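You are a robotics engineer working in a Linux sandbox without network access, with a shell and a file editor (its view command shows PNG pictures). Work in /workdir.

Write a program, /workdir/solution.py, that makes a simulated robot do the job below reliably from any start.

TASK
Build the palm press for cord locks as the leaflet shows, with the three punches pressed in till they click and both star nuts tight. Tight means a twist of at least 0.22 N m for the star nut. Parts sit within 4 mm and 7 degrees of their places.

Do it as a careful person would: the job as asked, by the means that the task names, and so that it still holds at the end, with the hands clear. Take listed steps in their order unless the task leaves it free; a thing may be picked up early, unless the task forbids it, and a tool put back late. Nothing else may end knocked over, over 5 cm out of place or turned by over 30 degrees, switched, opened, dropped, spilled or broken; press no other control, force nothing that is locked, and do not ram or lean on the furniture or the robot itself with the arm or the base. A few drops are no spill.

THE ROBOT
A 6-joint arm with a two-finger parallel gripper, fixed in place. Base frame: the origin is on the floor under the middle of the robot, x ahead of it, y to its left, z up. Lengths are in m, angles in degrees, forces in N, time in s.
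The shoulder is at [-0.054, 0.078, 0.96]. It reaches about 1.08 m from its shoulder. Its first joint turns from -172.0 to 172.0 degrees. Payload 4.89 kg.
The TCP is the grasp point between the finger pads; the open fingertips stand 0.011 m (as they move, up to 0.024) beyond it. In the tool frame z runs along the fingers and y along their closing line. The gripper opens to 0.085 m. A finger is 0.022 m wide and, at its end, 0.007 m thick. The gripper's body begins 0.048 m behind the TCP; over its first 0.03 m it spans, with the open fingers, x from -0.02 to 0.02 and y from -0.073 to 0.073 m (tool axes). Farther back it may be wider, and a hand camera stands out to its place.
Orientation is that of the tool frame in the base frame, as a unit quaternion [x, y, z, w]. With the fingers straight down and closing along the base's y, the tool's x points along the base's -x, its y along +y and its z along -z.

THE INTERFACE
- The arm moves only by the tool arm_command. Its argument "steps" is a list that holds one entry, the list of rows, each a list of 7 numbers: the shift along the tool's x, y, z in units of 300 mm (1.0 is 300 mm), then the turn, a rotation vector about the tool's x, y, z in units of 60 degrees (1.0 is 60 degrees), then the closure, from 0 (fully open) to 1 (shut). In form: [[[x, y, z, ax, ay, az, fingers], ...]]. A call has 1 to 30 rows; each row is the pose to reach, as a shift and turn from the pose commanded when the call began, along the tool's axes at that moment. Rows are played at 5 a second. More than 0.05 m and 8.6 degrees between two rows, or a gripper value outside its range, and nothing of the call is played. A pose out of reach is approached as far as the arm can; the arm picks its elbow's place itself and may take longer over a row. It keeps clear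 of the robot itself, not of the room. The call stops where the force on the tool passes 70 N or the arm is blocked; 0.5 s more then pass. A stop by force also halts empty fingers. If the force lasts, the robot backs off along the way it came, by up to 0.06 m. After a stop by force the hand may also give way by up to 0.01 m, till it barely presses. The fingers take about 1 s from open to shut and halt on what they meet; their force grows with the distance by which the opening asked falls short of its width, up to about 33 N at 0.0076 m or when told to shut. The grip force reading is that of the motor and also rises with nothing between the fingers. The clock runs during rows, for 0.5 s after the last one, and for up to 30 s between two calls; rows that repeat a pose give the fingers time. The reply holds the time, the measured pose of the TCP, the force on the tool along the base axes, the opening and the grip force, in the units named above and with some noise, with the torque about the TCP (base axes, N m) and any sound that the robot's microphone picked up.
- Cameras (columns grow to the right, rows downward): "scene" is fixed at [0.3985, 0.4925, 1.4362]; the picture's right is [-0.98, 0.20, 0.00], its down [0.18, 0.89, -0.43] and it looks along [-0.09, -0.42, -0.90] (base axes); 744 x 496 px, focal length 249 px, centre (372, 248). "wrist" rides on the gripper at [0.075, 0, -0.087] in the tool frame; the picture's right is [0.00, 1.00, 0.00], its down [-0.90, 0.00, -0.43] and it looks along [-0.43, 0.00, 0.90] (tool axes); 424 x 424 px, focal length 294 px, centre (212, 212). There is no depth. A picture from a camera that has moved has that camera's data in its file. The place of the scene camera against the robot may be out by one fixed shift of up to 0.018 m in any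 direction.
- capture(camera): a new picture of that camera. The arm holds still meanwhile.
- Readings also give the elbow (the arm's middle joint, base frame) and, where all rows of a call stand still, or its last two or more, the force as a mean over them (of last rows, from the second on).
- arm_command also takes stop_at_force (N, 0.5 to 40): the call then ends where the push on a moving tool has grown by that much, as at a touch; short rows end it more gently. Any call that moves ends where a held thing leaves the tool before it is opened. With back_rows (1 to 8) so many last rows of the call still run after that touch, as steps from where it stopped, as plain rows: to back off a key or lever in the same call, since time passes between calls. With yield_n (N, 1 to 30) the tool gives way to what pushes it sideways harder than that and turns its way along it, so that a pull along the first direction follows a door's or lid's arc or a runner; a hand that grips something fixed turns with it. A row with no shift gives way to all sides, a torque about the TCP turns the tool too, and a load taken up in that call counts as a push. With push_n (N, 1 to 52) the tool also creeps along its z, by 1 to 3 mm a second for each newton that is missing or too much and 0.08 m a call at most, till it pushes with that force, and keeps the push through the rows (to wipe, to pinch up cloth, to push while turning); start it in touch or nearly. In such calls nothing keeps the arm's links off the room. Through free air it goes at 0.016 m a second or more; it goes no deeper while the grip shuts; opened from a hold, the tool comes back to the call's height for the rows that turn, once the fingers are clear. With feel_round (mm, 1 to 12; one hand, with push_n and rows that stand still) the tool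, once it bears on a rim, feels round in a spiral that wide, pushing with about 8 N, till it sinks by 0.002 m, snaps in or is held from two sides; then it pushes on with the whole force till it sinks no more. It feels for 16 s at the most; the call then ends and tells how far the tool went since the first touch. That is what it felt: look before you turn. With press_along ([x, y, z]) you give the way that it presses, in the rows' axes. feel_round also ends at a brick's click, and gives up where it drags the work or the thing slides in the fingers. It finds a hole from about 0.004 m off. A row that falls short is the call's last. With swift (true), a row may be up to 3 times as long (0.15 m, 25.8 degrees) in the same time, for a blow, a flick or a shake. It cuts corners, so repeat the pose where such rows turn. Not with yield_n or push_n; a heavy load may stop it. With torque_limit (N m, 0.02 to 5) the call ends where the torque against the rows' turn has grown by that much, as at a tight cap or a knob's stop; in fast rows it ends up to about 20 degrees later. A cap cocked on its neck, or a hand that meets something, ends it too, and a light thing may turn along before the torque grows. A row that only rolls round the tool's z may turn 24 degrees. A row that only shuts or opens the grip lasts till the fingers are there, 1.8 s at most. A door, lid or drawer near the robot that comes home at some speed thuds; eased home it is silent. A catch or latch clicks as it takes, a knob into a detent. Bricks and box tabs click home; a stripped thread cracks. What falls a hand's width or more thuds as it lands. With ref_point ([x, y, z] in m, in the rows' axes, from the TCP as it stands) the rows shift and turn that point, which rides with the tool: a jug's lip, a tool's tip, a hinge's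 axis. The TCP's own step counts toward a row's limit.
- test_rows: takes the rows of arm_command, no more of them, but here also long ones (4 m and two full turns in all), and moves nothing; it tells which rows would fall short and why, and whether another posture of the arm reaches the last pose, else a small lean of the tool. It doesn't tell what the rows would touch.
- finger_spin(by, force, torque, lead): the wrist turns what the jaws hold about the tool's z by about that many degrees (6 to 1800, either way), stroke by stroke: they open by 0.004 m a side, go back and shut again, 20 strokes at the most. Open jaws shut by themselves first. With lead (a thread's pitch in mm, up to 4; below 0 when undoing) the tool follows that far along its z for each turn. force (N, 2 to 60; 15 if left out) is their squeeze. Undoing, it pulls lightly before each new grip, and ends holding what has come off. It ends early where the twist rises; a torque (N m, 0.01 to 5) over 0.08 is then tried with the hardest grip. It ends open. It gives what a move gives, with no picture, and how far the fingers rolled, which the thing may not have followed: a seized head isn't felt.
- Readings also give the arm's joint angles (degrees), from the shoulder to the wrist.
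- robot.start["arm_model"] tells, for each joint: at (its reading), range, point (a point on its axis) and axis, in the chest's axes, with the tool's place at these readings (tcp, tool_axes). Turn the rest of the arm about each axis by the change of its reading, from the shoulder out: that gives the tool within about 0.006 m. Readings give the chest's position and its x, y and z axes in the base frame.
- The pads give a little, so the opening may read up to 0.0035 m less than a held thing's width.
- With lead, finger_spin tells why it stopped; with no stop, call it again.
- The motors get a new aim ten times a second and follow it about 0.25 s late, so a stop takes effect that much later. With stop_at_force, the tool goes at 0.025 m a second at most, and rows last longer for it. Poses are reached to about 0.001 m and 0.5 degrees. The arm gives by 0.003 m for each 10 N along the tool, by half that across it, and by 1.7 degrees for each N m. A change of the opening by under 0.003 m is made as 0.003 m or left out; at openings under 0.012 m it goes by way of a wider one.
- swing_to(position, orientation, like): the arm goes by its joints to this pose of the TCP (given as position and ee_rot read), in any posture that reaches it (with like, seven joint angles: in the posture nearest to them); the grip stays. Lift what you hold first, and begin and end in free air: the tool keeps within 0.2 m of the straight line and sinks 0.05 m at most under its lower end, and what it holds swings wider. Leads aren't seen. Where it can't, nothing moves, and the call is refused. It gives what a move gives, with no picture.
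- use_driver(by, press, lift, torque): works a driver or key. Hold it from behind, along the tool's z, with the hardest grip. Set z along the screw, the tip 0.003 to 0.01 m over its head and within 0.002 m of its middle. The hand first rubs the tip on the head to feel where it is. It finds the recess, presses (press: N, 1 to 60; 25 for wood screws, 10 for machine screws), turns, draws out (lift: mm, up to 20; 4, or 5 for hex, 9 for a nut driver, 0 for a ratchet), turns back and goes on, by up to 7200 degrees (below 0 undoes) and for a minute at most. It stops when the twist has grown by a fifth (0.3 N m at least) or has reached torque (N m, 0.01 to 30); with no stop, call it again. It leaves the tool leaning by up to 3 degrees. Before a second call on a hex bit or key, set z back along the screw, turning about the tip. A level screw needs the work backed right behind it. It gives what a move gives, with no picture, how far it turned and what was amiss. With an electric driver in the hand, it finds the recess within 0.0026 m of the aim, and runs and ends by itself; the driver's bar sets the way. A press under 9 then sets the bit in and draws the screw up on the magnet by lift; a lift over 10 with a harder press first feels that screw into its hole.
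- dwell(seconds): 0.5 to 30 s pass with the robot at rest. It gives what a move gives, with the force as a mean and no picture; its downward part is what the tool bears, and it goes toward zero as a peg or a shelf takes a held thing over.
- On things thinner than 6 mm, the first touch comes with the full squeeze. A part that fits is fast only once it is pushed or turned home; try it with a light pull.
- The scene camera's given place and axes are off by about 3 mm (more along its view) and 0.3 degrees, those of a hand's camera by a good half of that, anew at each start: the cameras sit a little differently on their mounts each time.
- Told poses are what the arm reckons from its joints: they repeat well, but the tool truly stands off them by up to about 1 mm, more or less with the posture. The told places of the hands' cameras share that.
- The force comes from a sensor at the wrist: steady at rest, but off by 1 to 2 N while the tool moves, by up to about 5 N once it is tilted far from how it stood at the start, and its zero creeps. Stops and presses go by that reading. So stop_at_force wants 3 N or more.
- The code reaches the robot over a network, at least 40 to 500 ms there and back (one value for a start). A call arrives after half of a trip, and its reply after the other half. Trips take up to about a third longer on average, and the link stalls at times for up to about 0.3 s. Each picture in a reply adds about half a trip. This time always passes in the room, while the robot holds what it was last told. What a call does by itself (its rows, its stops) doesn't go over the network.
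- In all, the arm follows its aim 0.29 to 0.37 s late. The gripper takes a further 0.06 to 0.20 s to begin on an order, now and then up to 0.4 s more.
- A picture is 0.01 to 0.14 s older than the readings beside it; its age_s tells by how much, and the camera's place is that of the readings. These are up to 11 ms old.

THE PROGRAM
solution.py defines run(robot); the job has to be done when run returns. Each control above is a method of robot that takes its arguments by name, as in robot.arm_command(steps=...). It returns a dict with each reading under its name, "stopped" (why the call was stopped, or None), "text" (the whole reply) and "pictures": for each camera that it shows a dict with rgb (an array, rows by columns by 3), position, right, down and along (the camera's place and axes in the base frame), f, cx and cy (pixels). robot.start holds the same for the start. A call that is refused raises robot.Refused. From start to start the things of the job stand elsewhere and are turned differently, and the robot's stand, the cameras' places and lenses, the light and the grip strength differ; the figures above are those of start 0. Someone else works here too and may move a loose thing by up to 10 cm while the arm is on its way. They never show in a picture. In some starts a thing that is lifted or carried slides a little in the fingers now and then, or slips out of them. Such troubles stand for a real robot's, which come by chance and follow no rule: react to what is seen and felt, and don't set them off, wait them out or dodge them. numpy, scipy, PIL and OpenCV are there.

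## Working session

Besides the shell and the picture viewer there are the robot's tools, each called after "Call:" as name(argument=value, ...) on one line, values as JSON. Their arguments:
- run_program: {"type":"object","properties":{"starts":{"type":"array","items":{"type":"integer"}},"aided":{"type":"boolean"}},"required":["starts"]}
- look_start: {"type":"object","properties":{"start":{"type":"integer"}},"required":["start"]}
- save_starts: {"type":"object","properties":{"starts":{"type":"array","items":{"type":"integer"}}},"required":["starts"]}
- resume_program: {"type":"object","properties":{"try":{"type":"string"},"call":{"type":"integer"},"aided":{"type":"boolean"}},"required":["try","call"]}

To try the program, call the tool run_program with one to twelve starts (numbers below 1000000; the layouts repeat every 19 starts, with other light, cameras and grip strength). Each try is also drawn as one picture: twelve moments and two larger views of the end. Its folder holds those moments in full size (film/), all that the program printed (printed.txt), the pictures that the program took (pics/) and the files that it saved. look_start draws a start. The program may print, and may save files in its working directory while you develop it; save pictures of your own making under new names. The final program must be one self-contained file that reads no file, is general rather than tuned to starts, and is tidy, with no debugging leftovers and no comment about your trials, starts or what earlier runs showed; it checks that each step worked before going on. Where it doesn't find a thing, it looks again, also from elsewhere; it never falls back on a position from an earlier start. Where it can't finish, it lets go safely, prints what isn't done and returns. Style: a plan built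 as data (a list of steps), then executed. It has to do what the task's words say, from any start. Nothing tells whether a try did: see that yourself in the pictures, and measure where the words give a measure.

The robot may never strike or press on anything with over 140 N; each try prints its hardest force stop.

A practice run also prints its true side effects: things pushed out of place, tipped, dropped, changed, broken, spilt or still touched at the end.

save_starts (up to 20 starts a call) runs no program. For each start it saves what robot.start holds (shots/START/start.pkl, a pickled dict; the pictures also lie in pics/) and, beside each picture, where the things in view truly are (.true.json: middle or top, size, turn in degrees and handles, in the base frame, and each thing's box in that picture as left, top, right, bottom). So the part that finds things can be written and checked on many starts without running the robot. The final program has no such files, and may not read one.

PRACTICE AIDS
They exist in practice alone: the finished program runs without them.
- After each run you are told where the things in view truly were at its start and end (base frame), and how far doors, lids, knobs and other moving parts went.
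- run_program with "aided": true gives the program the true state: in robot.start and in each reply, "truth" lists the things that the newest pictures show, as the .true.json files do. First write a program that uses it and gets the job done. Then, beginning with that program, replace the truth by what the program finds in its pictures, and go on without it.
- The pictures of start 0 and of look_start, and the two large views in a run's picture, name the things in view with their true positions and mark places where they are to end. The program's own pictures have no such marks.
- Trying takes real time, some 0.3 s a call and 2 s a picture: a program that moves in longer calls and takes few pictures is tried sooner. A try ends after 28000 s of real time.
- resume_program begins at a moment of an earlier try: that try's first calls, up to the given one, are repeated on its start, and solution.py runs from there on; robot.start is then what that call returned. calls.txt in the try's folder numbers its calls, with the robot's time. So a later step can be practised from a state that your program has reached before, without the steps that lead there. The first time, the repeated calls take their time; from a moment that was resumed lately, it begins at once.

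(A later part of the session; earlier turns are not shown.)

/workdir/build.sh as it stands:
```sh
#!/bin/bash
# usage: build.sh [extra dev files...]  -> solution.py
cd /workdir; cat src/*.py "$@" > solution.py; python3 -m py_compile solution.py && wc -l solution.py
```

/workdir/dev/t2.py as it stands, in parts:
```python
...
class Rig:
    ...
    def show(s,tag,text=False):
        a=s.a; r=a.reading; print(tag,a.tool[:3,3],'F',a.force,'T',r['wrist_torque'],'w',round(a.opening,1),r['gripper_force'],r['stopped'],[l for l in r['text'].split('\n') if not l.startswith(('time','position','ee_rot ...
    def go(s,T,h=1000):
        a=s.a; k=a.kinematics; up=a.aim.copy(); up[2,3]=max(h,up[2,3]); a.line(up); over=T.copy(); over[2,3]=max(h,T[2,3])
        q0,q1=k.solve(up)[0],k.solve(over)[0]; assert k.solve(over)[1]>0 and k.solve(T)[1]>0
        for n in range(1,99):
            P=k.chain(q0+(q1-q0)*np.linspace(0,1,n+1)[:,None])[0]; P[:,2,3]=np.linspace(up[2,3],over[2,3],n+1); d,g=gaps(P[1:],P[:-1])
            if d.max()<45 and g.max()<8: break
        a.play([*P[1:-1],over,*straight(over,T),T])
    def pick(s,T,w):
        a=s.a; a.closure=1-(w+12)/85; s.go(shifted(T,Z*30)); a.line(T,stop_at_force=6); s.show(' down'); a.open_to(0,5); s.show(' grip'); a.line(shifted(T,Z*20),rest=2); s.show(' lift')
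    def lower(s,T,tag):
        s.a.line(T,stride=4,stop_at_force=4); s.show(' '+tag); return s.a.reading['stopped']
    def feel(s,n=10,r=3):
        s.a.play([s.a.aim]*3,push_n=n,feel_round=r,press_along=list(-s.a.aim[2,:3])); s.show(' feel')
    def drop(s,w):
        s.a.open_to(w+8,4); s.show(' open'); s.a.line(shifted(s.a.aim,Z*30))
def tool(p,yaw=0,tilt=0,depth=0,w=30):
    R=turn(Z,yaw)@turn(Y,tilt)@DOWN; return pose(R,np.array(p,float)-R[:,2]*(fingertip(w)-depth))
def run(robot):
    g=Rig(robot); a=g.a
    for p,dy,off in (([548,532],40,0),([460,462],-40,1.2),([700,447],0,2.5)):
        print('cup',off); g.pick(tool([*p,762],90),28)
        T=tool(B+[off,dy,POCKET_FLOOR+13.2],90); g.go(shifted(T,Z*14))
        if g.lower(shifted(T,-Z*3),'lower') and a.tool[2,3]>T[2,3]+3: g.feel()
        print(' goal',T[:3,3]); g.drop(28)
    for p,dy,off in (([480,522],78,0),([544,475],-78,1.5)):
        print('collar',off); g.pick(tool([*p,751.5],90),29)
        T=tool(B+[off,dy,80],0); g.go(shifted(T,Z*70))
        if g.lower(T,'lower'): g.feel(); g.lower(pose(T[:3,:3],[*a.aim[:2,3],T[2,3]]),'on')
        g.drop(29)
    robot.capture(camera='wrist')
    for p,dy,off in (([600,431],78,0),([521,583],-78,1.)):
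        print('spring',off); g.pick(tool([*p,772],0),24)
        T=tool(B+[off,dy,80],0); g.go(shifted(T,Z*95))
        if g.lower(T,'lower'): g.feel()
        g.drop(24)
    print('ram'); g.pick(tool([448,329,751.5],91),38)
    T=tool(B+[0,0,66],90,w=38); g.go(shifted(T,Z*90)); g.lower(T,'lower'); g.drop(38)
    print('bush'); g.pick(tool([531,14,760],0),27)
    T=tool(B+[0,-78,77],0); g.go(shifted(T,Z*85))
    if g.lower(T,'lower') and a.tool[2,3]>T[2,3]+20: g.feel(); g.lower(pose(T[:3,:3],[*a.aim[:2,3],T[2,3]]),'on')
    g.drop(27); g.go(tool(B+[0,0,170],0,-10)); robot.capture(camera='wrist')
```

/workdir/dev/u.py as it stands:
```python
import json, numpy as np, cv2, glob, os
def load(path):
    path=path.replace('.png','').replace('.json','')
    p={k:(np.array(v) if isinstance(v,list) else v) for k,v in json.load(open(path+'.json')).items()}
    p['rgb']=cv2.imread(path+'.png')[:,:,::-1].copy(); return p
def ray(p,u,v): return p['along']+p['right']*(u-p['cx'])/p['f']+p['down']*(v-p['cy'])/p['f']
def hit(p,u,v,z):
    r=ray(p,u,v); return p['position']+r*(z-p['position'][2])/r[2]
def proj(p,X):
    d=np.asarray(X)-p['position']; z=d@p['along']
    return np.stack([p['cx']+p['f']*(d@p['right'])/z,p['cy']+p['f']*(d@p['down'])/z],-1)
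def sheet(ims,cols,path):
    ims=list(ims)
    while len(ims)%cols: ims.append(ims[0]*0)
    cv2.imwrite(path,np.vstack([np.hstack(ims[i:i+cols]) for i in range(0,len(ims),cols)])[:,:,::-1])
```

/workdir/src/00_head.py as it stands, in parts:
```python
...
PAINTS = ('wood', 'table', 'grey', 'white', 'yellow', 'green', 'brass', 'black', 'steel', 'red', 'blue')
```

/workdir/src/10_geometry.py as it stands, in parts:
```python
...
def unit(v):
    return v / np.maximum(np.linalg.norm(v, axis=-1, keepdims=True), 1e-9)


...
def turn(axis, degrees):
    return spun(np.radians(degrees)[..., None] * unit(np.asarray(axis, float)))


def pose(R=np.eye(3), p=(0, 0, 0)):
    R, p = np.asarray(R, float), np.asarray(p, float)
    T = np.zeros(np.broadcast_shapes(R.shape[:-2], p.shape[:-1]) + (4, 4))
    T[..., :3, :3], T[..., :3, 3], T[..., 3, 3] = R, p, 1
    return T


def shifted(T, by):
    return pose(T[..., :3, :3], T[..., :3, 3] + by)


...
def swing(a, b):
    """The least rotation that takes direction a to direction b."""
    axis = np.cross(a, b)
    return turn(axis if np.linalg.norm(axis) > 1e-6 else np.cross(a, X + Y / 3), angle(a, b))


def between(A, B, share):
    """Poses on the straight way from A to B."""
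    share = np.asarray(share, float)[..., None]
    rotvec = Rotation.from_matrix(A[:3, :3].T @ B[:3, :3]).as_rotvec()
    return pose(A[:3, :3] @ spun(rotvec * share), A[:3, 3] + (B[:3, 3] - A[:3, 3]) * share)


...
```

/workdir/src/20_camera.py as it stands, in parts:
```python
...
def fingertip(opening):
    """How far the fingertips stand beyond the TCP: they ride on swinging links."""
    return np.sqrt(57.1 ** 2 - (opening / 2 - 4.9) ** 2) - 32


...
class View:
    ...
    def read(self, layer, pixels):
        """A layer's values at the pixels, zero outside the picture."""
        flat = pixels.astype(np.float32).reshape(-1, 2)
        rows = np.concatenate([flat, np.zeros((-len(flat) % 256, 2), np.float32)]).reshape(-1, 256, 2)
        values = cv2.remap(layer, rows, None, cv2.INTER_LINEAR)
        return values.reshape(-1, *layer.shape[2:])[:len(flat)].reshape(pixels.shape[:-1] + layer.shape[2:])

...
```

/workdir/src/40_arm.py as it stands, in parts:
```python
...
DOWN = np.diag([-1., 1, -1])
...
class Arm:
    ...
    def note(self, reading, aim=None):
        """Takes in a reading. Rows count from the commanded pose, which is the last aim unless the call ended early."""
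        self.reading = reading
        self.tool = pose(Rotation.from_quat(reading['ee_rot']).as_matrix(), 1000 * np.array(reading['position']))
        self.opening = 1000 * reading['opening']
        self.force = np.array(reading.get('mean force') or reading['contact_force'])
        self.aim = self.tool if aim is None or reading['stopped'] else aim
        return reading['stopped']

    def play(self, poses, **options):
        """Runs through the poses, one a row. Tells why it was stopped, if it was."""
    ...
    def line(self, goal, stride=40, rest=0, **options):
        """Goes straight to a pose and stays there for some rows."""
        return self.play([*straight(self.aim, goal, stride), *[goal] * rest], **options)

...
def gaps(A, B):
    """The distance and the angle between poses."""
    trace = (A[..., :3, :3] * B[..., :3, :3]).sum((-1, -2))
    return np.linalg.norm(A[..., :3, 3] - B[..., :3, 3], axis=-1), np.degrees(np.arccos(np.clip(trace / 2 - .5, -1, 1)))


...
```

```bash
cd /workdir && head -34 runs/011_start15/printed.txt | cut -c1-330; ls runs/011_start15/pics
```

```text
cup 0
 down [547.9 531.8 786.5] F [-0.1  0.  -0.1] T [-0.01, 0.01, 0.02] w 40.7 0.0 None []
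 grip [547.9 531.8 786.7] F [-0.1  0.1  0.3] T [-0.05, 0.02, 0.02] w 27.7 39.2 None []
 lift [548.  532.3 806.6] F [-0.4 -0.2 -0.6] T [-0.01, -0.03, 0.01] w 27.7 39.1 None []
 lower [580.5 290.3 807.2] F [-0.3  0.   0. ] T [0.03, -0.06, 0.02] w 27.7 38.8 stopped in row 4: the force on the tool changed by as much as was asked; the commanded pose now lies on the row's line, as far along as the tool got []
 feel [581.6 292.4 807. ] F [-0.6 -0.1  7.7] T [0.48, -0.14, 0.13] w 27.7 39.0 None ['the tool went since the first touch: [0.0006, 0.0016, 0.0]']
 goal [580.  290.  796.8]
 open [581.6 292.4 807. ] F [-0.  -0.8  0.3] T [0.16, 0.0, 0.01] w 36.7 0.0 None []
cup 1.2
 down [461.4 463.1 781.2] F [ 0.   0.  -0.2] T [0.0, 0.01, 0.01] w 39.6 0.1 None []
 grip [461.4 463.2 781.4] F [-0.   0.1  0.1] T [0.01, 0.03, 0.01] w 27.7 39.3 None []
 lift [461.8 463.5 801.4] F [-0.3 -0.1 -0.3] T [0.02, -0.03, 0.01] w 27.7 38.8 None []
 lower [580.5 210.6 798.5] F [0.3 0.6 0.2] T [-0.01, 0.1, 0.03] w 27.7 38.9 stopped in row 5: the force on the tool changed by as much as was asked; the commanded pose now lies on the row's line, as far along as the tool got []
 goal [581.2 210.  796.8]
 open [580.5 210.6 798.5] F [ 0.1  0.1 -0.1] T [0.0, 0.05, 0.02] w 36.4 0.2 None []
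cup 2.5
 down [699.7 447.6 786.7] F [0.4 0.4 0.7] T [-0.06, 0.05, 0.03] w 40.3 0.0 None []
 grip [699.7 447.6 786.7] F [0.4 0.1 0.8] T [0.0, 0.06, 0.03] w 28.1 39.1 None []
 lift [699.8 447.5 807.2] F [-0.1 -0.2 -0.1] T [0.0, 0.04, 0.01] w 28.1 38.7 None []
 lower [583.6 249.9 804.9] F [-0.2 -0.3 -0.1] T [0.05, -0.01, 0.03] w 27.7 38.7 stopped in row 4: the force on the tool changed by as much as was asked; the commanded pose now lies on the row's line, as far along as the tool got []
 feel [580.9 244.8 802.7] F [ 0.3 -0.3  7.9] T [-0.03, -0.04, 0.02] w 27.4 38.7 stopped in row 3: it sank and bears again, or is held from two sides; the commanded pose is now the measured one ['the tool went since the first touch: [-0.0026, -0.005, -0.0022]']
 goal [582.5 250.  796.8]
 open [580.9 244.9 802.7] F [-0.2  0.  -0.2] T [-0.02, -0.01, 0.01] w 36.0 0.1 None []
collar 0
 down [479.8 522.4 774.9] F [ 0.1 -0.7 -0.6] T [0.08, 0.01, 0.04] w 41.0 0.1 None []
 grip [479.8 522.4 775.1] F [ 0.2 -0.4 -0.1] T [0.05, -0.03, 0.05] w 28.8 38.8 None []
 lift [479.7 522.1 795.3] F [-0.1 -0.1 -0.3] T [0.02, 0.01, 0.0] w 28.8 38.7 None []
 lower [580.4 328.  852.6] F [ 0.2 -0.2 -0.3] T [0.03, 0.02, 0.02] w 28.8 39.0 None []
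 open [580.3 328.  852.8] F [ 0.1 -0.2 -0.3] T [0.03, 0.02, 0.02] w 37.4 0.0 None []
collar 1.5
 down [543.7 475.3 775.1] F [ 0.4 -0.1 -0.2] T [-0.01, 0.05, 0.01] w 40.7 0.0 None []
 grip [543.6 475.3 775.2] F [ 0.3  0.1 -0.1] T [-0.03, 0.03, 0.01] w 28.4 38.6 None []
 lift [544.2 475.1 795.8] F [-0.3 -0.2 -0.2] T [0.0, -0.01, 0.02] w 28.4 33.3 None []
 lower [581.8 172.6 892.3] F [ 0.1 -0.5 -0.6] T [0.06, 0.02, 0.01] w 28.4 38.5 stopped in row 10: the force on the tool changed by as much as was asked; the commanded pose now lies on the row's line, as far along as the tool got []
000_scene.json
000_scene.png
000_wrist.json
000_wrist.png
075_wrist.json
075_wrist.png
127_wrist.json
127_wrist.png
```

View /workdir/runs/011_start15/film.png

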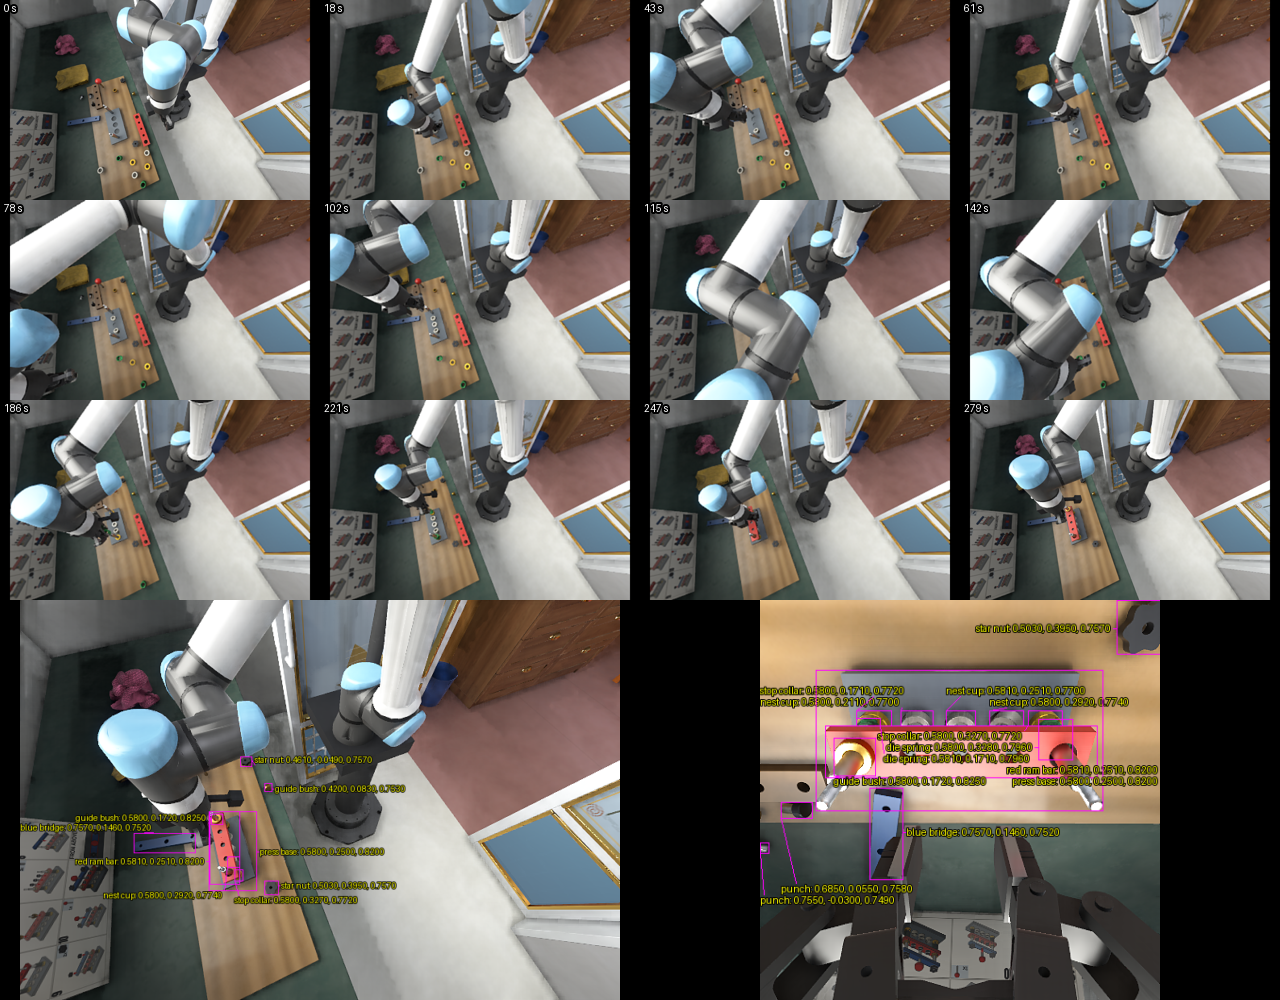

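```bash
cd /workdir && tail -3 runs/011_start15/calls.txt | cut -c1-200
python3 - <<'E'
s=open('/workdir/src/40_arm.py').read()
s=s.replace('''        self.aim = self.tool if aim is None or reading['stopped'] else aim
''','''        if aim is None or reading['stopped']:
            self.aim = self.tool
        else:
            distance, degrees = gaps(aim, self.tool)
            pressing = np.linalg.norm(self.force) > 4
            self.aim = between(aim, self.tool, 0 if pressing else 1 if distance > 1.3 or degrees > .7 else .2)
''')
open('/workdir/src/40_arm.py','w').write(s)
t=open('/workdir/dev/t2.py').read()
open('/workdir/dev/rig.py','w').write(t[:t.index('def run(robot)')])
E
cat > dev/t3.py <<'E'
def hold(phi,zc,a,w,b=0):
    z=-np.cos(np.radians(phi))*Z+np.sin(np.radians(phi))*X; R=np.c_[np.cross(Y,z),Y,z]
    return pose(R,Z*zc-R@[b,0,fingertip(w)-a])
def lying(c,ax):
    ax=unit(np.array(ax)); x=unit(-Z+ax*ax[2]); return pose(np.c_[x,np.cross(ax,x),ax],c)
def run(robot):
    g=Rig(robot); a=g.a; a.closure=.5
    G=hold(45,11,5,20); P=lying([755.1,-29.6,749.4],[-.53,-.82,.2])
    print('punch'); g.pick(P@G,20); robot.capture(camera='wrist')
    S=pose(turn(Z,0),[581,251,820]); g.go(shifted(S,Z*30)@G); robot.capture(camera='wrist')
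    if g.lower(shifted(S,Z*8)@G,'lower'): g.feel(6)
    robot.capture(camera='wrist'); g.drop(20); robot.capture(camera='wrist')
    a.closure=1; T=tool([581,251,852],90,w=0); g.go(T,900); robot.capture(camera='wrist')
    g.lower(shifted(T,-Z*20),'touch')
    for f in (8,16,24,32,40):
        a.line(shifted(a.aim,-Z*14),stride=1,stop_at_force=f); g.show(f' press {f}'); a.line(shifted(a.aim,Z*3))
    a.line(shifted(a.aim,Z*20)); robot.capture(camera='wrist')
    print('bridge'); Pb=pose(swing(Z,[.07,-.017,1])@turn(Z,-13.8),[756.4,146.2,752.5]); G=pose(DOWN,[0,0,-2+24]); g.pick(Pb@G,30)
    S=pose(turn(Z,90),[580,250,873.5]); g.go(shifted(S,Z*35)@G); robot.capture(camera='wrist')
    if g.lower(shifted(S,-Z*3)@G,'lower') and a.tool[2,3]>900: g.feel(10)
    g.drop(30); robot.capture(camera='wrist')
    print('nut'); g.pick(tool([503,394.8,754],40),36)
    T=tool([580,328,896],0); g.go(shifted(T,Z*8)); robot.capture(camera='wrist'); g.lower(shifted(T,-Z*10),'lower'); robot.capture(camera='wrist')
    a.note(robot.finger_spin(by=720,force=15,torque=.3,lead=1.25)); g.show(' spin'); print(a.reading['text']); robot.capture(camera='wrist')
E
./build.sh dev/rig.py dev/t3.py
```

```text
96 276.5 s arm_command
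97 278.6 s arm_command
98 279.0 s capture
612 solution.py
```

Call:
resume_program(try="011_start15", call=98)

```text
start 15: the program ran to its end; ended at 446 s after 54 calls; force stops 0; side effects: none; picture: runs/012_start15/film.png
truly, at the start (base frame, m): red ram bar middle [0.448, 0.329, 0.755], turned 91.0 degrees; blue bridge middle [0.756, 0.146, 0.752], turned -14.0 degrees; nest cup middle [0.548, 0.532, 0.76], turned 145.0 degrees; nest cup middle [0.46, 0.462, 0.76], turned 51.0 degrees; nest cup middle [0.7, 0.447, 0.76], turned 65.0 degrees; stop collar middle [0.48, 0.522, 0.754], turned 154.0 degrees; die spring middle [0.6, 0.431, 0.767], turned -120.0 degrees; guide bush middle [0.42, 0.083, 0.753], turned -90.0 degrees; stop collar middle [0.544, 0.475, 0.754], turned -72.0 degrees; die spring middle [0.521, 0.583, 0.767], turned 141.0 degrees; guide bush middle [0.531, 0.014, 0.759], turned -102.0 degrees; push rod middle [0.604, -0.053, 0.792], turned 93.0 degrees; punch middle [0.685, 0.055, 0.758], turned -38.0 degrees; punch middle [0.755, -0.03, 0.749], turned 110.0 degrees; punch middle [0.694, -0.009, 0.758], turned 139.0 degrees; star nut middle [0.503, 0.395, 0.757], turned 160.0 degrees
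truly, at the end (base frame, m): red ram bar middle [0.582, 0.251, 0.82], turned 90.0 degrees; blue bridge middle [0.58, 0.249, 0.873], turned 90.0 degrees; nest cup middle [0.58, 0.292, 0.774], turned 134.0 degrees; nest cup middle [0.58, 0.211, 0.77], turned 54.0 degrees; nest cup middle [0.581, 0.251, 0.77], turned 72.0 degrees; stop collar middle [0.581, 0.328, 0.772], turned 67.0 degrees; die spring middle [0.581, 0.328, 0.796], turned -112.0 degrees; guide bush middle [0.42, 0.083, 0.753], turned -90.0 degrees; stop collar middle [0.58, 0.171, 0.772], turned -174.0 degrees; die spring middle [0.581, 0.171, 0.796], turned 140.0 degrees; guide bush middle [0.581, 0.172, 0.825], turned -104.0 degrees; punch middle [0.582, 0.251, 0.82], turned -170.0 degrees; star nut middle [0.58, 0.328, 0.892], turned 121.0 degrees; star nut middle [0.461, -0.049, 0.757], turned 29.0 degrees; press base middle [0.58, 0.25, 0.82], turned -90.0 degrees; press board middle [0.58, 0.25, 0.752], turned -90.0 degrees
07, -0.08, 0.02] w 0.0 28.6 stopped in row 5: the force on the tool changed by as much as was asked; the commanded pose now lies on the row's line, as far along as the tool got []
 press 16 [581.3 251.1 860.7] F [-1.1  0.   0.7] T [0.0, -0.12, 0.02] w 0.0 28.6 stopped in row 12: the force on the tool changed by as much as was asked; the commanded pose now lies on the row's line, as far along as the tool got []
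 press 24 [581.5 251.  860.7] F [-2.1  0.1  2.9] T [-0.04, -0.2, 0.01] w 0.0 28.4 stopped in row 14: the force on the tool changed by as much as was asked; the commanded pose now lies on the row's line, as far along as the tool got []
 press 32 [581.3 251.5 860.5] F [-6.9 -1.6 25.2] T [-0.03, 0.07, 0.01] w 0.0 28.4 None []
 press 40 [581.2 251.5 859.1] F [-12.8  -2.9  48.3] T [-0.1, 0.2, 0.01] w 0.0 28.6 None ['heard: snap']
bridge
 down [758.7 145.8 774.9] F [-0.8  0.   0.6] T [-0.01, -0.11, 0.04] w 42.1 0.1 None []
 grip [758.7 145.8 774.9] F [-0.7  0.   1. ] T [-0.02, -0.08, 0.05] w 29.9 39.2 None []
 lift [758.1 145.8 794.5] F [-1.3 -0.  -1.6] T [0.03, -0.16, 0.01] w 29.9 38.8 None []
 lower [580.1 249.8 895.6] F [-1.3  0.3  0.3] T [-0.07, -0.18, 0.03] w 29.9 38.6 stopped in row 10: the force on the tool changed by as much as was asked; the commanded pose now lies on the row's line, as far along as the tool got []
 open [580.  249.8 895.6] F [-1.1  0.6  0.1] T [-0.12, -0.14, 0.04] w 37.4 0.0 None []
nut
 down [502.9 394.9 777.9] F [-0.8  0.1  0.4] T [-0.05, -0.12, 0.03] w 47.5 0.0 None []
 grip [502.9 394.9 778.2] F [-1.   0.1  0.6] T [-0.11, -0.15, 0.03] w 34.9 39.1 None []
 lift [502.9 394.7 797.6] F [-1.2  0.3 -0.5] T [-0.12, -0.15, 0.02] w 34.9 39.2 None []
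 lower [580.2 328.  915.7] F [-0.6  0.6  0.7] T [-0.09, -0.12, 0.04] w 34.9 38.8 stopped in row 5: the force on the tool changed by as much as was asked; the commanded pose now lies on the row's line, as far along as the tool got []
 spin [580.2 328.1 913.6] F [-0.5  0.3 -0.1] T [-0.06, -0.06, 0.04] w 51.5 0.1 None ['fingers rolled: 720.0', 'strokes: 6']
time: 444.7
position: [0.5802, 0.3281, 0.9136]
ee_rot: [-0.004, 1.0, 0.003, 0.004]
contact_force: [-0.5, 0.3, -0.1]
mean force: [-0.49, 0.27, -0.13]
wrist_torque: [-0.06, -0.06, 0.04]
opening: 0.0515
gripper_force: 0.1
joint angles: [19.5, 22.1, 0.0, 98.5, 121.2, 89.8, 19.1]
elbow: [0.2081, 0.0601, 1.354]
chest position: [-0.0, 0.0001, 0.9599]
chest axes: [[1.0, 0.0, 0.0], [0.0, 1.0, 0.0], [0.0, 0.0, 1.0]]
fingers rolled: 720.0
strokes: 6
```

```bash
cd /workdir && head -12 runs/012_start15/printed.txt | cut -c1-260; ls runs/012_start15/pics; python3 -c "
import sys; sys.path.insert(0,'dev')
from u import *
import glob
f=[x for x in sorted(glob.glob('runs/012_start15/pics/*wrist.png')) if '/000_' not in x]
ims=[load(x)['rgb'] for x in f[-12:]]
sheet(ims,4,'view/a.png')
"
```

```text
punch
 down [743.7 -47.8 768.4] F [-0.5  0.1  0.1] T [-0.02, -0.07, -0.01] w 32.0 0.0 None []
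 grip [743.3 -47.6 768.3] F [-0.6 -0.1  0.1] T [-0.04, -0.11, -0.03] w 20.9 38.6 None []
 lift [743.2 -47.9 787.8] F [-0.9  0.1 -0.9] T [0.04, -0.13, -0.04] w 20.9 38.8 None []
 lower [566.4 251.2 852.8] F [-0.7  0.3 -2.3] T [-0.05, -0.32, -0.03] w 20.9 38.8 None []
 open [566.3 251.3 852.8] F [-1.   0.2 -1.8] T [-0.02, -0.35, -0.01] w 28.4 0.0 None []
 touch [581.1 251.  860.8] F [-0.5  0.7  0.7] T [-0.07, -0.09, 0.01] w 0.0 28.8 stopped in row 6: the force on the tool changed by as much as was asked; the commanded pose now lies on the row's line, as far along as the tool got []
 press 8 [581.2 251.  860.8] F [-0.7  0.4  1.2] T [-0.07, -0.08, 0.02] w 0.0 28.6 stopped in row 5: the force on the tool changed by as much as was asked; the commanded pose now lies on the row's line, as far along as the tool got []
 press 16 [581.3 251.1 860.7] F [-1.1  0.   0.7] T [0.0, -0.12, 0.02] w 0.0 28.6 stopped in row 12: the force on the tool changed by as much as was asked; the commanded pose now lies on the row's line, as far along as the tool got []
 press 24 [581.5 251.  860.7] F [-2.1  0.1  2.9] T [-0.04, -0.2, 0.01] w 0.0 28.4 stopped in row 14: the force on the tool changed by as much as was asked; the commanded pose now lies on the row's line, as far along as the tool got []
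 press 32 [581.3 251.5 860.5] F [-6.9 -1.6 25.2] T [-0.03, 0.07, 0.01] w 0.0 28.4 None []
 press 40 [581.2 251.5 859.1] F [-12.8  -2.9  48.3] T [-0.1, 0.2, 0.01] w 0.0 28.6 None ['heard: snap']
128_wrist.json
128_wrist.png
135_wrist.json
135_wrist.png
138_wrist.json
138_wrist.png
140_wrist.json
140_wrist.png
144_wrist.json
144_wrist.png
147_wrist.json
147_wrist.png
162_wrist.json
162_wrist.png
171_wrist.json
171_wrist.png
175_wrist.json
175_wrist.png
184_wrist.json
184_wrist.png
186_wrist.json
186_wrist.png
189_wrist.json
189_wrist.png
```

View /workdir/view/a.png

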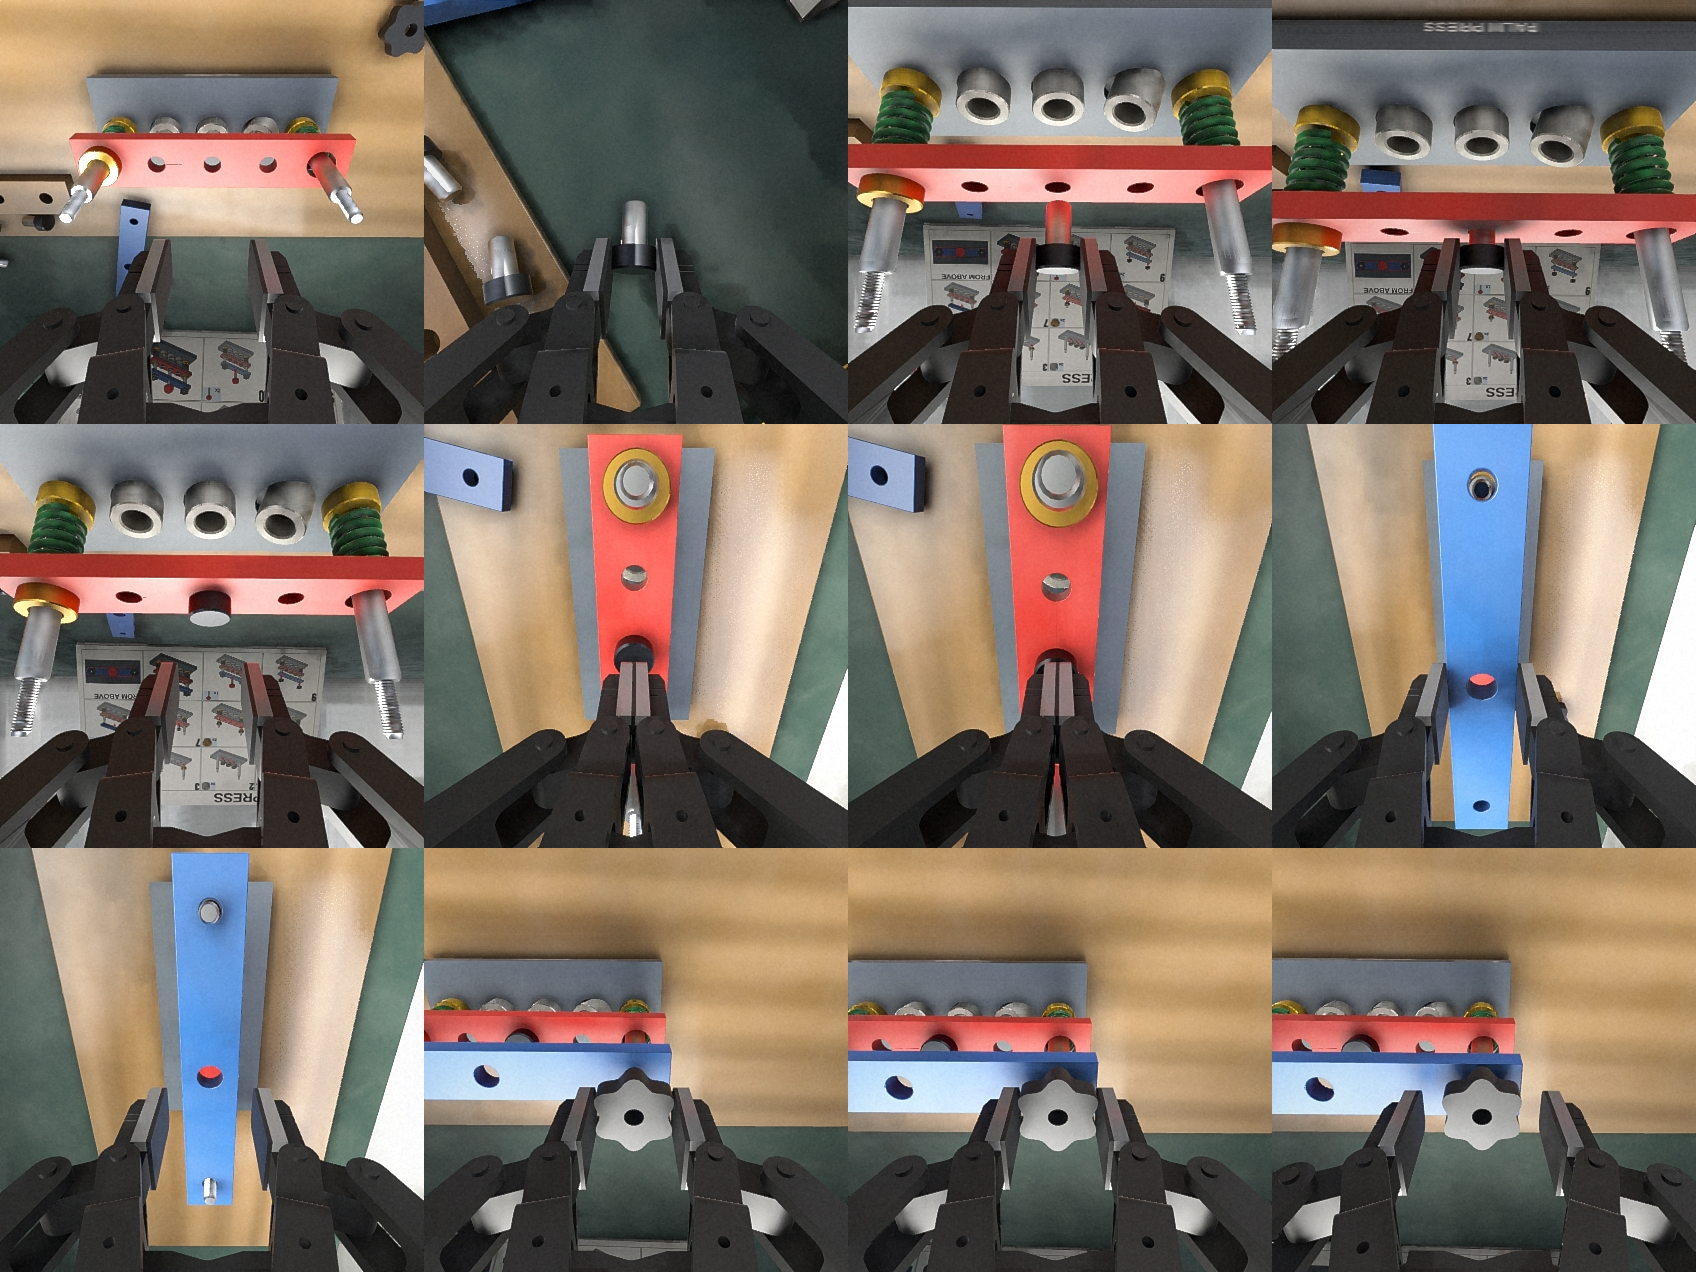

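```bash
cd /workdir && tail -2 runs/012_start15/calls.txt | cut -c1-200
cat > dev/t4.py <<'E'
def run(robot):
    g=Rig(robot); a=g.a; a.closure=1-51/85
    for i in range(3):
        a.note(robot.finger_spin(by=1800,force=15,torque=.3,lead=1.25)); g.show(' spin'); print({k:v for k,v in a.reading.items() if k in('stopped','heard','fingers rolled','strokes')},list(a.reading))
        if a.reading['stopped']: break
    robot.capture(camera='wrist'); a.line(shifted(a.aim,Z*30))
    print('rod'); g.pick(tool([604,-53,816],0,w=38),38); robot.capture(camera='wrist')
    T=tool([580,249.5,816+87],0,w=38); g.go(shifted(T,Z*55),1010); robot.capture(camera='wrist')
    if g.lower(shifted(T,-Z*3),'lower') and a.tool[2,3]>T[2,3]+10: g.feel(6)
    g.drop(38); robot.capture(camera='wrist')
    a.closure=1; a.line(tool([581.5,250,930],0,w=0),rest=4); g.lower(shifted(a.aim,-Z*20),'touch')
    for f in (20,35,50):
        a.play([a.aim]*10,push_n=f); g.show(f' push {f}')
    a.line(shifted(a.aim,Z*15),rest=2); g.show(' back')
    a.line(shifted(a.aim,Z*25),rest=2); g.show(' back')
    g.go(tool(B+[-70,0,170],0,-35)); robot.capture(camera='wrist')
E
./build.sh dev/rig.py dev/t4.py
```

```text
151 444.7 s finger_spin
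152 445.1 s capture
604 solution.py
```

Call:
resume_program(try="012_start15", call=152)

```text
start 15: the program ran to its end; ended at 615 s after 27 calls; force stops 0; side effects: none; picture: runs/013_start15/film.png
truly, at the start (base frame, m): red ram bar middle [0.448, 0.329, 0.755], turned 91.0 degrees; blue bridge middle [0.756, 0.146, 0.752], turned -14.0 degrees; nest cup middle [0.548, 0.532, 0.76], turned 145.0 degrees; nest cup middle [0.46, 0.462, 0.76], turned 51.0 degrees; nest cup middle [0.7, 0.447, 0.76], turned 65.0 degrees; stop collar middle [0.48, 0.522, 0.754], turned 154.0 degrees; die spring middle [0.6, 0.431, 0.767], turned -120.0 degrees; guide bush middle [0.42, 0.083, 0.753], turned -90.0 degrees; stop collar middle [0.544, 0.475, 0.754], turned -72.0 degrees; die spring middle [0.521, 0.583, 0.767], turned 141.0 degrees; guide bush middle [0.531, 0.014, 0.759], turned -102.0 degrees; push rod middle [0.604, -0.053, 0.792], turned 93.0 degrees; punch middle [0.685, 0.055, 0.758], turned -38.0 degrees; punch middle [0.755, -0.03, 0.749], turned 110.0 degrees; punch middle [0.694, -0.009, 0.758], turned 139.0 degrees; star nut middle [0.503, 0.395, 0.757], turned 160.0 degrees
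truly, at the end (base frame, m): red ram bar middle [0.582, 0.251, 0.82], turned 90.0 degrees; blue bridge middle [0.581, 0.249, 0.873], turned 90.0 degrees; nest cup middle [0.58, 0.292, 0.774], turned 134.0 degrees; nest cup middle [0.58, 0.211, 0.77], turned 54.0 degrees; nest cup middle [0.581, 0.251, 0.77], turned 72.0 degrees; stop collar middle [0.581, 0.328, 0.772], turned 67.0 degrees; die spring middle [0.581, 0.328, 0.796], turned -112.0 degrees; stop collar middle [0.58, 0.171, 0.772], turned -174.0 degrees; die spring middle [0.581, 0.171, 0.796], turned 140.0 degrees; guide bush middle [0.581, 0.172, 0.825], turned -104.0 degrees; push rod middle [0.581, 0.25, 0.879], turned 94.0 degrees; punch middle [0.686, 0.055, 0.758], turned -38.0 degrees; punch middle [0.582, 0.251, 0.82], turned -174.0 degrees; punch middle [0.694, -0.009, 0.758], turned 139.0 degrees; star nut middle [0.581, 0.328, 0.887], turned 105.0 degrees; star nut middle [0.461, -0.049, 0.757], turned 29.0 degrees
 spin [580.2 328.1 912. ] F [-1.   0.4 -0.1] T [-0.11, -0.13, 0.03] w 51.8 0.1 None ['fingers rolled: 1030.0', 'strokes: 7']
{'stopped': None, 'fingers rolled': 1030.0, 'strokes': 7} ['stopped', 'text', 'time', 'position', 'ee_rot', 'contact_force', 'mean force', 'wrist_torque', 'opening', 'gripper_force', 'joint angles', 'elbow', 'chest position', 'chest axes', 'fingers rolled', 'strokes', 'pictures']
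 spin [579.9 328.  911.2] F [-1.1  0.1 -0.2] T [-0.03, -0.15, 0.01] w 51.8 0.0 the twist at the wrist rose to the torque asked for ['fingers rolled: 413.0', 'strokes: 5']
{'stopped': 'the twist at the wrist rose to the torque asked for', 'fingers rolled': 413.0, 'strokes': 5} ['stopped', 'text', 'time', 'position', 'ee_rot', 'contact_force', 'mean force', 'wrist_torque', 'opening', 'gripper_force', 'joint angles', 'elbow', 'chest position', 'chest axes', 'fingers rolled', 'strokes', 'pictures']
rod
 down [603.6 -53.1 840. ] F [-1.1  0.6 -0.1] T [-0.11, -0.13, 0.04] w 49.0 0.1 None []
 grip [603.5 -53.2 840.2] F [-1.1  0.6  1.6] T [-0.09, -0.09, 0.04] w 38.2 37.4 None []
 lift [603.5 -53.  859.1] F [-1.1  0.6 -1. ] T [-0.07, -0.15, 0.01] w 38.2 37.8 None []
 lower [580.2 249.7 927.1] F [-0.1  0.6  0.7] T [-0.07, -0.08, 0.03] w 38.2 37.5 stopped in row 15: the force on the tool changed by as much as was asked; the commanded pose now lies on the row's line, as far along as the tool got []
 open [580.2 249.7 927.1] F [-0.6  0.3  0.5] T [-0.08, -0.12, 0.03] w 46.8 0.1 None []
 touch [580.7 250.1 946.3] F [-0.9  0.6  0.6] T [-0.09, -0.12, 0.02] w 0.0 31.2 stopped in row 4: the force on the tool changed by as much as was asked; the commanded pose now lies on the row's line, as far along as the tool got []
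 push 20 [581.9 250.3 946.1] F [-2.8  1.1 18.3] T [0.02, 0.02, 0.02] w 0.0 29.2 None []
 push 35 [581.9 250.7 946. ] F [-3.6  0.9 33.2] T [-0.01, 0.08, 0.02] w 0.0 29.3 None []
 push 50 [582.2 250.8 946. ] F [-6.  -0.1 48.3] T [-0.05, 0.19, 0.01] w 0.0 28.8 None []
 back [581.6 250.6 946.1] F [-2.   0.2 16.7] T [0.03, -0.05, 0.03] w 0.0 28.7 None []
 back [581.1 249.7 963.7] F [-1.1  0.3 -0.3] T [-0.04, -0.14, 0.02] w 0.0 31.3 None []
```

```bash
cd /workdir
cd dev && cat > colour.py <<'E'
from lib import *
rng=np.random.default_rng(0); F={k:[] for k in range(len(PAINTS))}; refs=[]
def feats(rgb):
    L=np.log(rgb.astype(np.float32)+4); return np.stack([L[...,0]-L[...,1],L[...,2]-L[...,1],L.mean(-1)],-1)
TW=np.array([-.35,.19,-.55])
for s in range(19,38):
    M=pickle.load(open(f'mask{s}.pkl','rb'))
    for rgb,lab,obj,ph in M:
        f=feats(rgb); er=lambda k,n: cv2.erode((lab==k).astype(np.uint8),np.ones((n,n)))>0
        wd,tb=er(0,5),er(1,7)
        tb&=(f[...,0]<0)&(f[...,1]>-.35)
        if wd.sum()+tb.sum()<8000: continue
        res=np.where(tb[...,None],f-TW,f); m=(wd|tb)
        ref=np.median(res[m],0); refs.append([s,*ref,*((np.median(f[tb],0)-np.median(f[wd],0)) if min(wd.sum(),tb.sum())>3000 else [np.nan]*3)])
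        sm=lambda a: cv2.resize(cv2.GaussianBlur(cv2.resize(a.astype(np.float32),(106,106),interpolation=cv2.INTER_AREA),(0,0),7),(424,424))
        ill=(sm(m*res[...,2])+.02*ref[2])/(sm(m)+.02)
        g=f-np.dstack([0*ill+ref[0],0*ill+ref[1],ill])
        for k in F:
            x=g[wd if k==0 else tb if k==1 else er(k,3)]
            if len(x): F[k].append(x[rng.choice(len(x),min(len(x),400),False)])
refs=np.array(refs); print('ref',np.percentile(refs[:,1:4],[0,5,50,95,100],0).T,'tw',np.nanpercentile(refs[:,4:],[5,50,95],0).T)
pickle.dump({k:np.concatenate(v) for k,v in F.items()},open('colour.pkl','wb'))
E
export OMP_NUM_THREADS=1 OPENBLAS_NUM_THREADS=1; python3 colour.py; cat > gmm.py <<'E'
from lib import *
F=pickle.load(open('colour.pkl','rb')); rng=np.random.default_rng(0)
K=dict(wood=3,table=2,grey=2,white=2,yellow=3,green=2,brass=3,black=3,steel=3,red=3,blue=2); G={}
def ll(x,w,m,s): return np.log(w)-np.log(s).sum(1)-4.5*np.log1p((((x[:,None]-m)/s)**2).sum(-1)/6)
for k,name in enumerate(PAINTS):
    x=F[k][rng.choice(len(F[k]),20000)]; best=None
    for t in range(4):
        n=K[name]; m=x[rng.choice(len(x),n)]; s=np.tile(x.std(0),(n,1)); w=np.ones(n)/n
        for it in range(60):
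            l=ll(x,w,m,s); r=np.exp(l-l.max(1,keepdims=True)); tot=(np.log(r.sum(1))+l.max(1)).mean(); r/=r.sum(1,keepdims=True)
            u=r*9/(6+(((x[:,None]-m)/s)**2).sum(-1)); w=r.mean(0); m=(u.T@x)/u.sum(0)[:,None]
            s=np.sqrt((u[...,None]*(x[:,None]-m)**2).sum(0)/r.sum(0)[:,None]+np.array([.015,.02,.05])**2)
        if best is None or tot>best[0]: best=tot,w,m,s
    _,w,m,s=best; o=np.argsort(-w); G[name]=(w[o],m[o],s[o])
    print(f"    '{name}': ["+(",\n"+' '*(9+len(name))).join('('+', '.join(f'{v:.2f}'.replace('0.','.',1) if abs(v)<1 else f'{v:.2f}' for v in (w[i],*m[i],*s[i]))+')' for i in o)+'],')
prior=np.array([10,10,1,1,1,1,1,1,1,1,1.])
for k,name in enumerate(PAINTS):
    x=F[k][rng.choice(len(F[k]),5000)]; P=np.stack([np.exp(ll(x,*G[n])).sum(1) for n in PAINTS],1)*prior; P/=P.sum(1,keepdims=True); print(f'{name:7}',(P.mean(0)*100).round().astype(int))
E
python3 gmm.py
```

```text
ref [[ 0.07  0.1   0.16  0.21  0.23]
 [-0.36 -0.33 -0.25 -0.19 -0.14]
 [ 4.42  4.71  5.05  5.27  5.47]] tw [[-0.41 -0.35 -0.31]
 [ 0.12  0.18  0.27]
 [-0.63 -0.42 -0.3 ]]
    'wood': [(.45, .02, -.04, -.02, .02, .04, .12),
             (.41, -.01, .03, .02, .02, .04, .09),
             (.14, -.06, .11, .05, .03, .04, .09)],
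    'table': [(.99, -.35, .19, -.51, .03, .03, .09),
              (.01, -.34, .20, -.93, .04, .04, .17)],
    'grey': [(.84, -.24, .32, .07, .03, .03, .13),
             (.16, -.15, .23, -.83, .05, .06, .24)],
    'white': [(.67, -.16, .22, .39, .03, .04, .17),
              (.33, -.12, .17, -.28, .05, .05, .28)],
    'yellow': [(.48, -.01, -.71, .17, .03, .14, .12),
               (.32, -.11, -.35, .22, .05, .18, .08),
               (.20, .07, -1.04, -.40, .04, .22, .27)],
    'green': [(.58, -.88, -.24, -.61, .14, .06, .28),
              (.42, -.76, -.15, -.14, .10, .05, .18)],
    'brass': [(.48, .04, -.44, -.10, .03, .06, .23),
              (.33, -.12, -.10, .27, .04, .18, .13),
              (.19, .20, -.73, -.85, .07, .20, .21)],
    'black': [(.78, -.20, .31, -.64, .03, .05, .36),
              (.12, .02, .00, -1.46, .06, .11, .30),
              (.10, -.34, .25, -1.78, .10, .06, .30)],
    'steel': [(.55, -.17, .27, .06, .03, .04, .35),
              (.33, .01, .07, -.41, .09, .12, .16),
              (.13, -.25, .33, -.48, .03, .04, .16)],
    'red': [(.64, .53, .21, .03, .15, .03, .12),
            (.18, .83, .18, -.22, .13, .04, .14),
            (.18, .97, .07, -.64, .15, .08, .20)],
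    'blue': [(.57, -.57, .66, -.24, .09, .05, .37),
             (.43, -.42, .55, .03, .06, .05, .11)],
wood    [96  0  0  1  0  0  0  0  2  0  0]
table   [  0 100   0   0   0   0   0   0   0   0   0]
grey    [ 0  0 78  3  0  0  0 10  8  0  0]
white   [ 8  1  4 65  0  0  1  3 17  0  0]
yellow  [ 1  0  0  1 83  0 15  0  0  0  0]
green   [ 0  1  0  0  0 99  0  0  0  0  0]
brass   [ 5  0  0  4 16  0 73  0  1  0  0]
black   [ 0  2  9  3  0  0  0 70 17  0  0]
steel   [12  3  9 20  0  0  1 14 40  1  0]
red     [ 0  0  0  0  0  0  0  0  0 99  0]
blue    [ 0  0  1  0  0  0  0  2  0  0 97]
```

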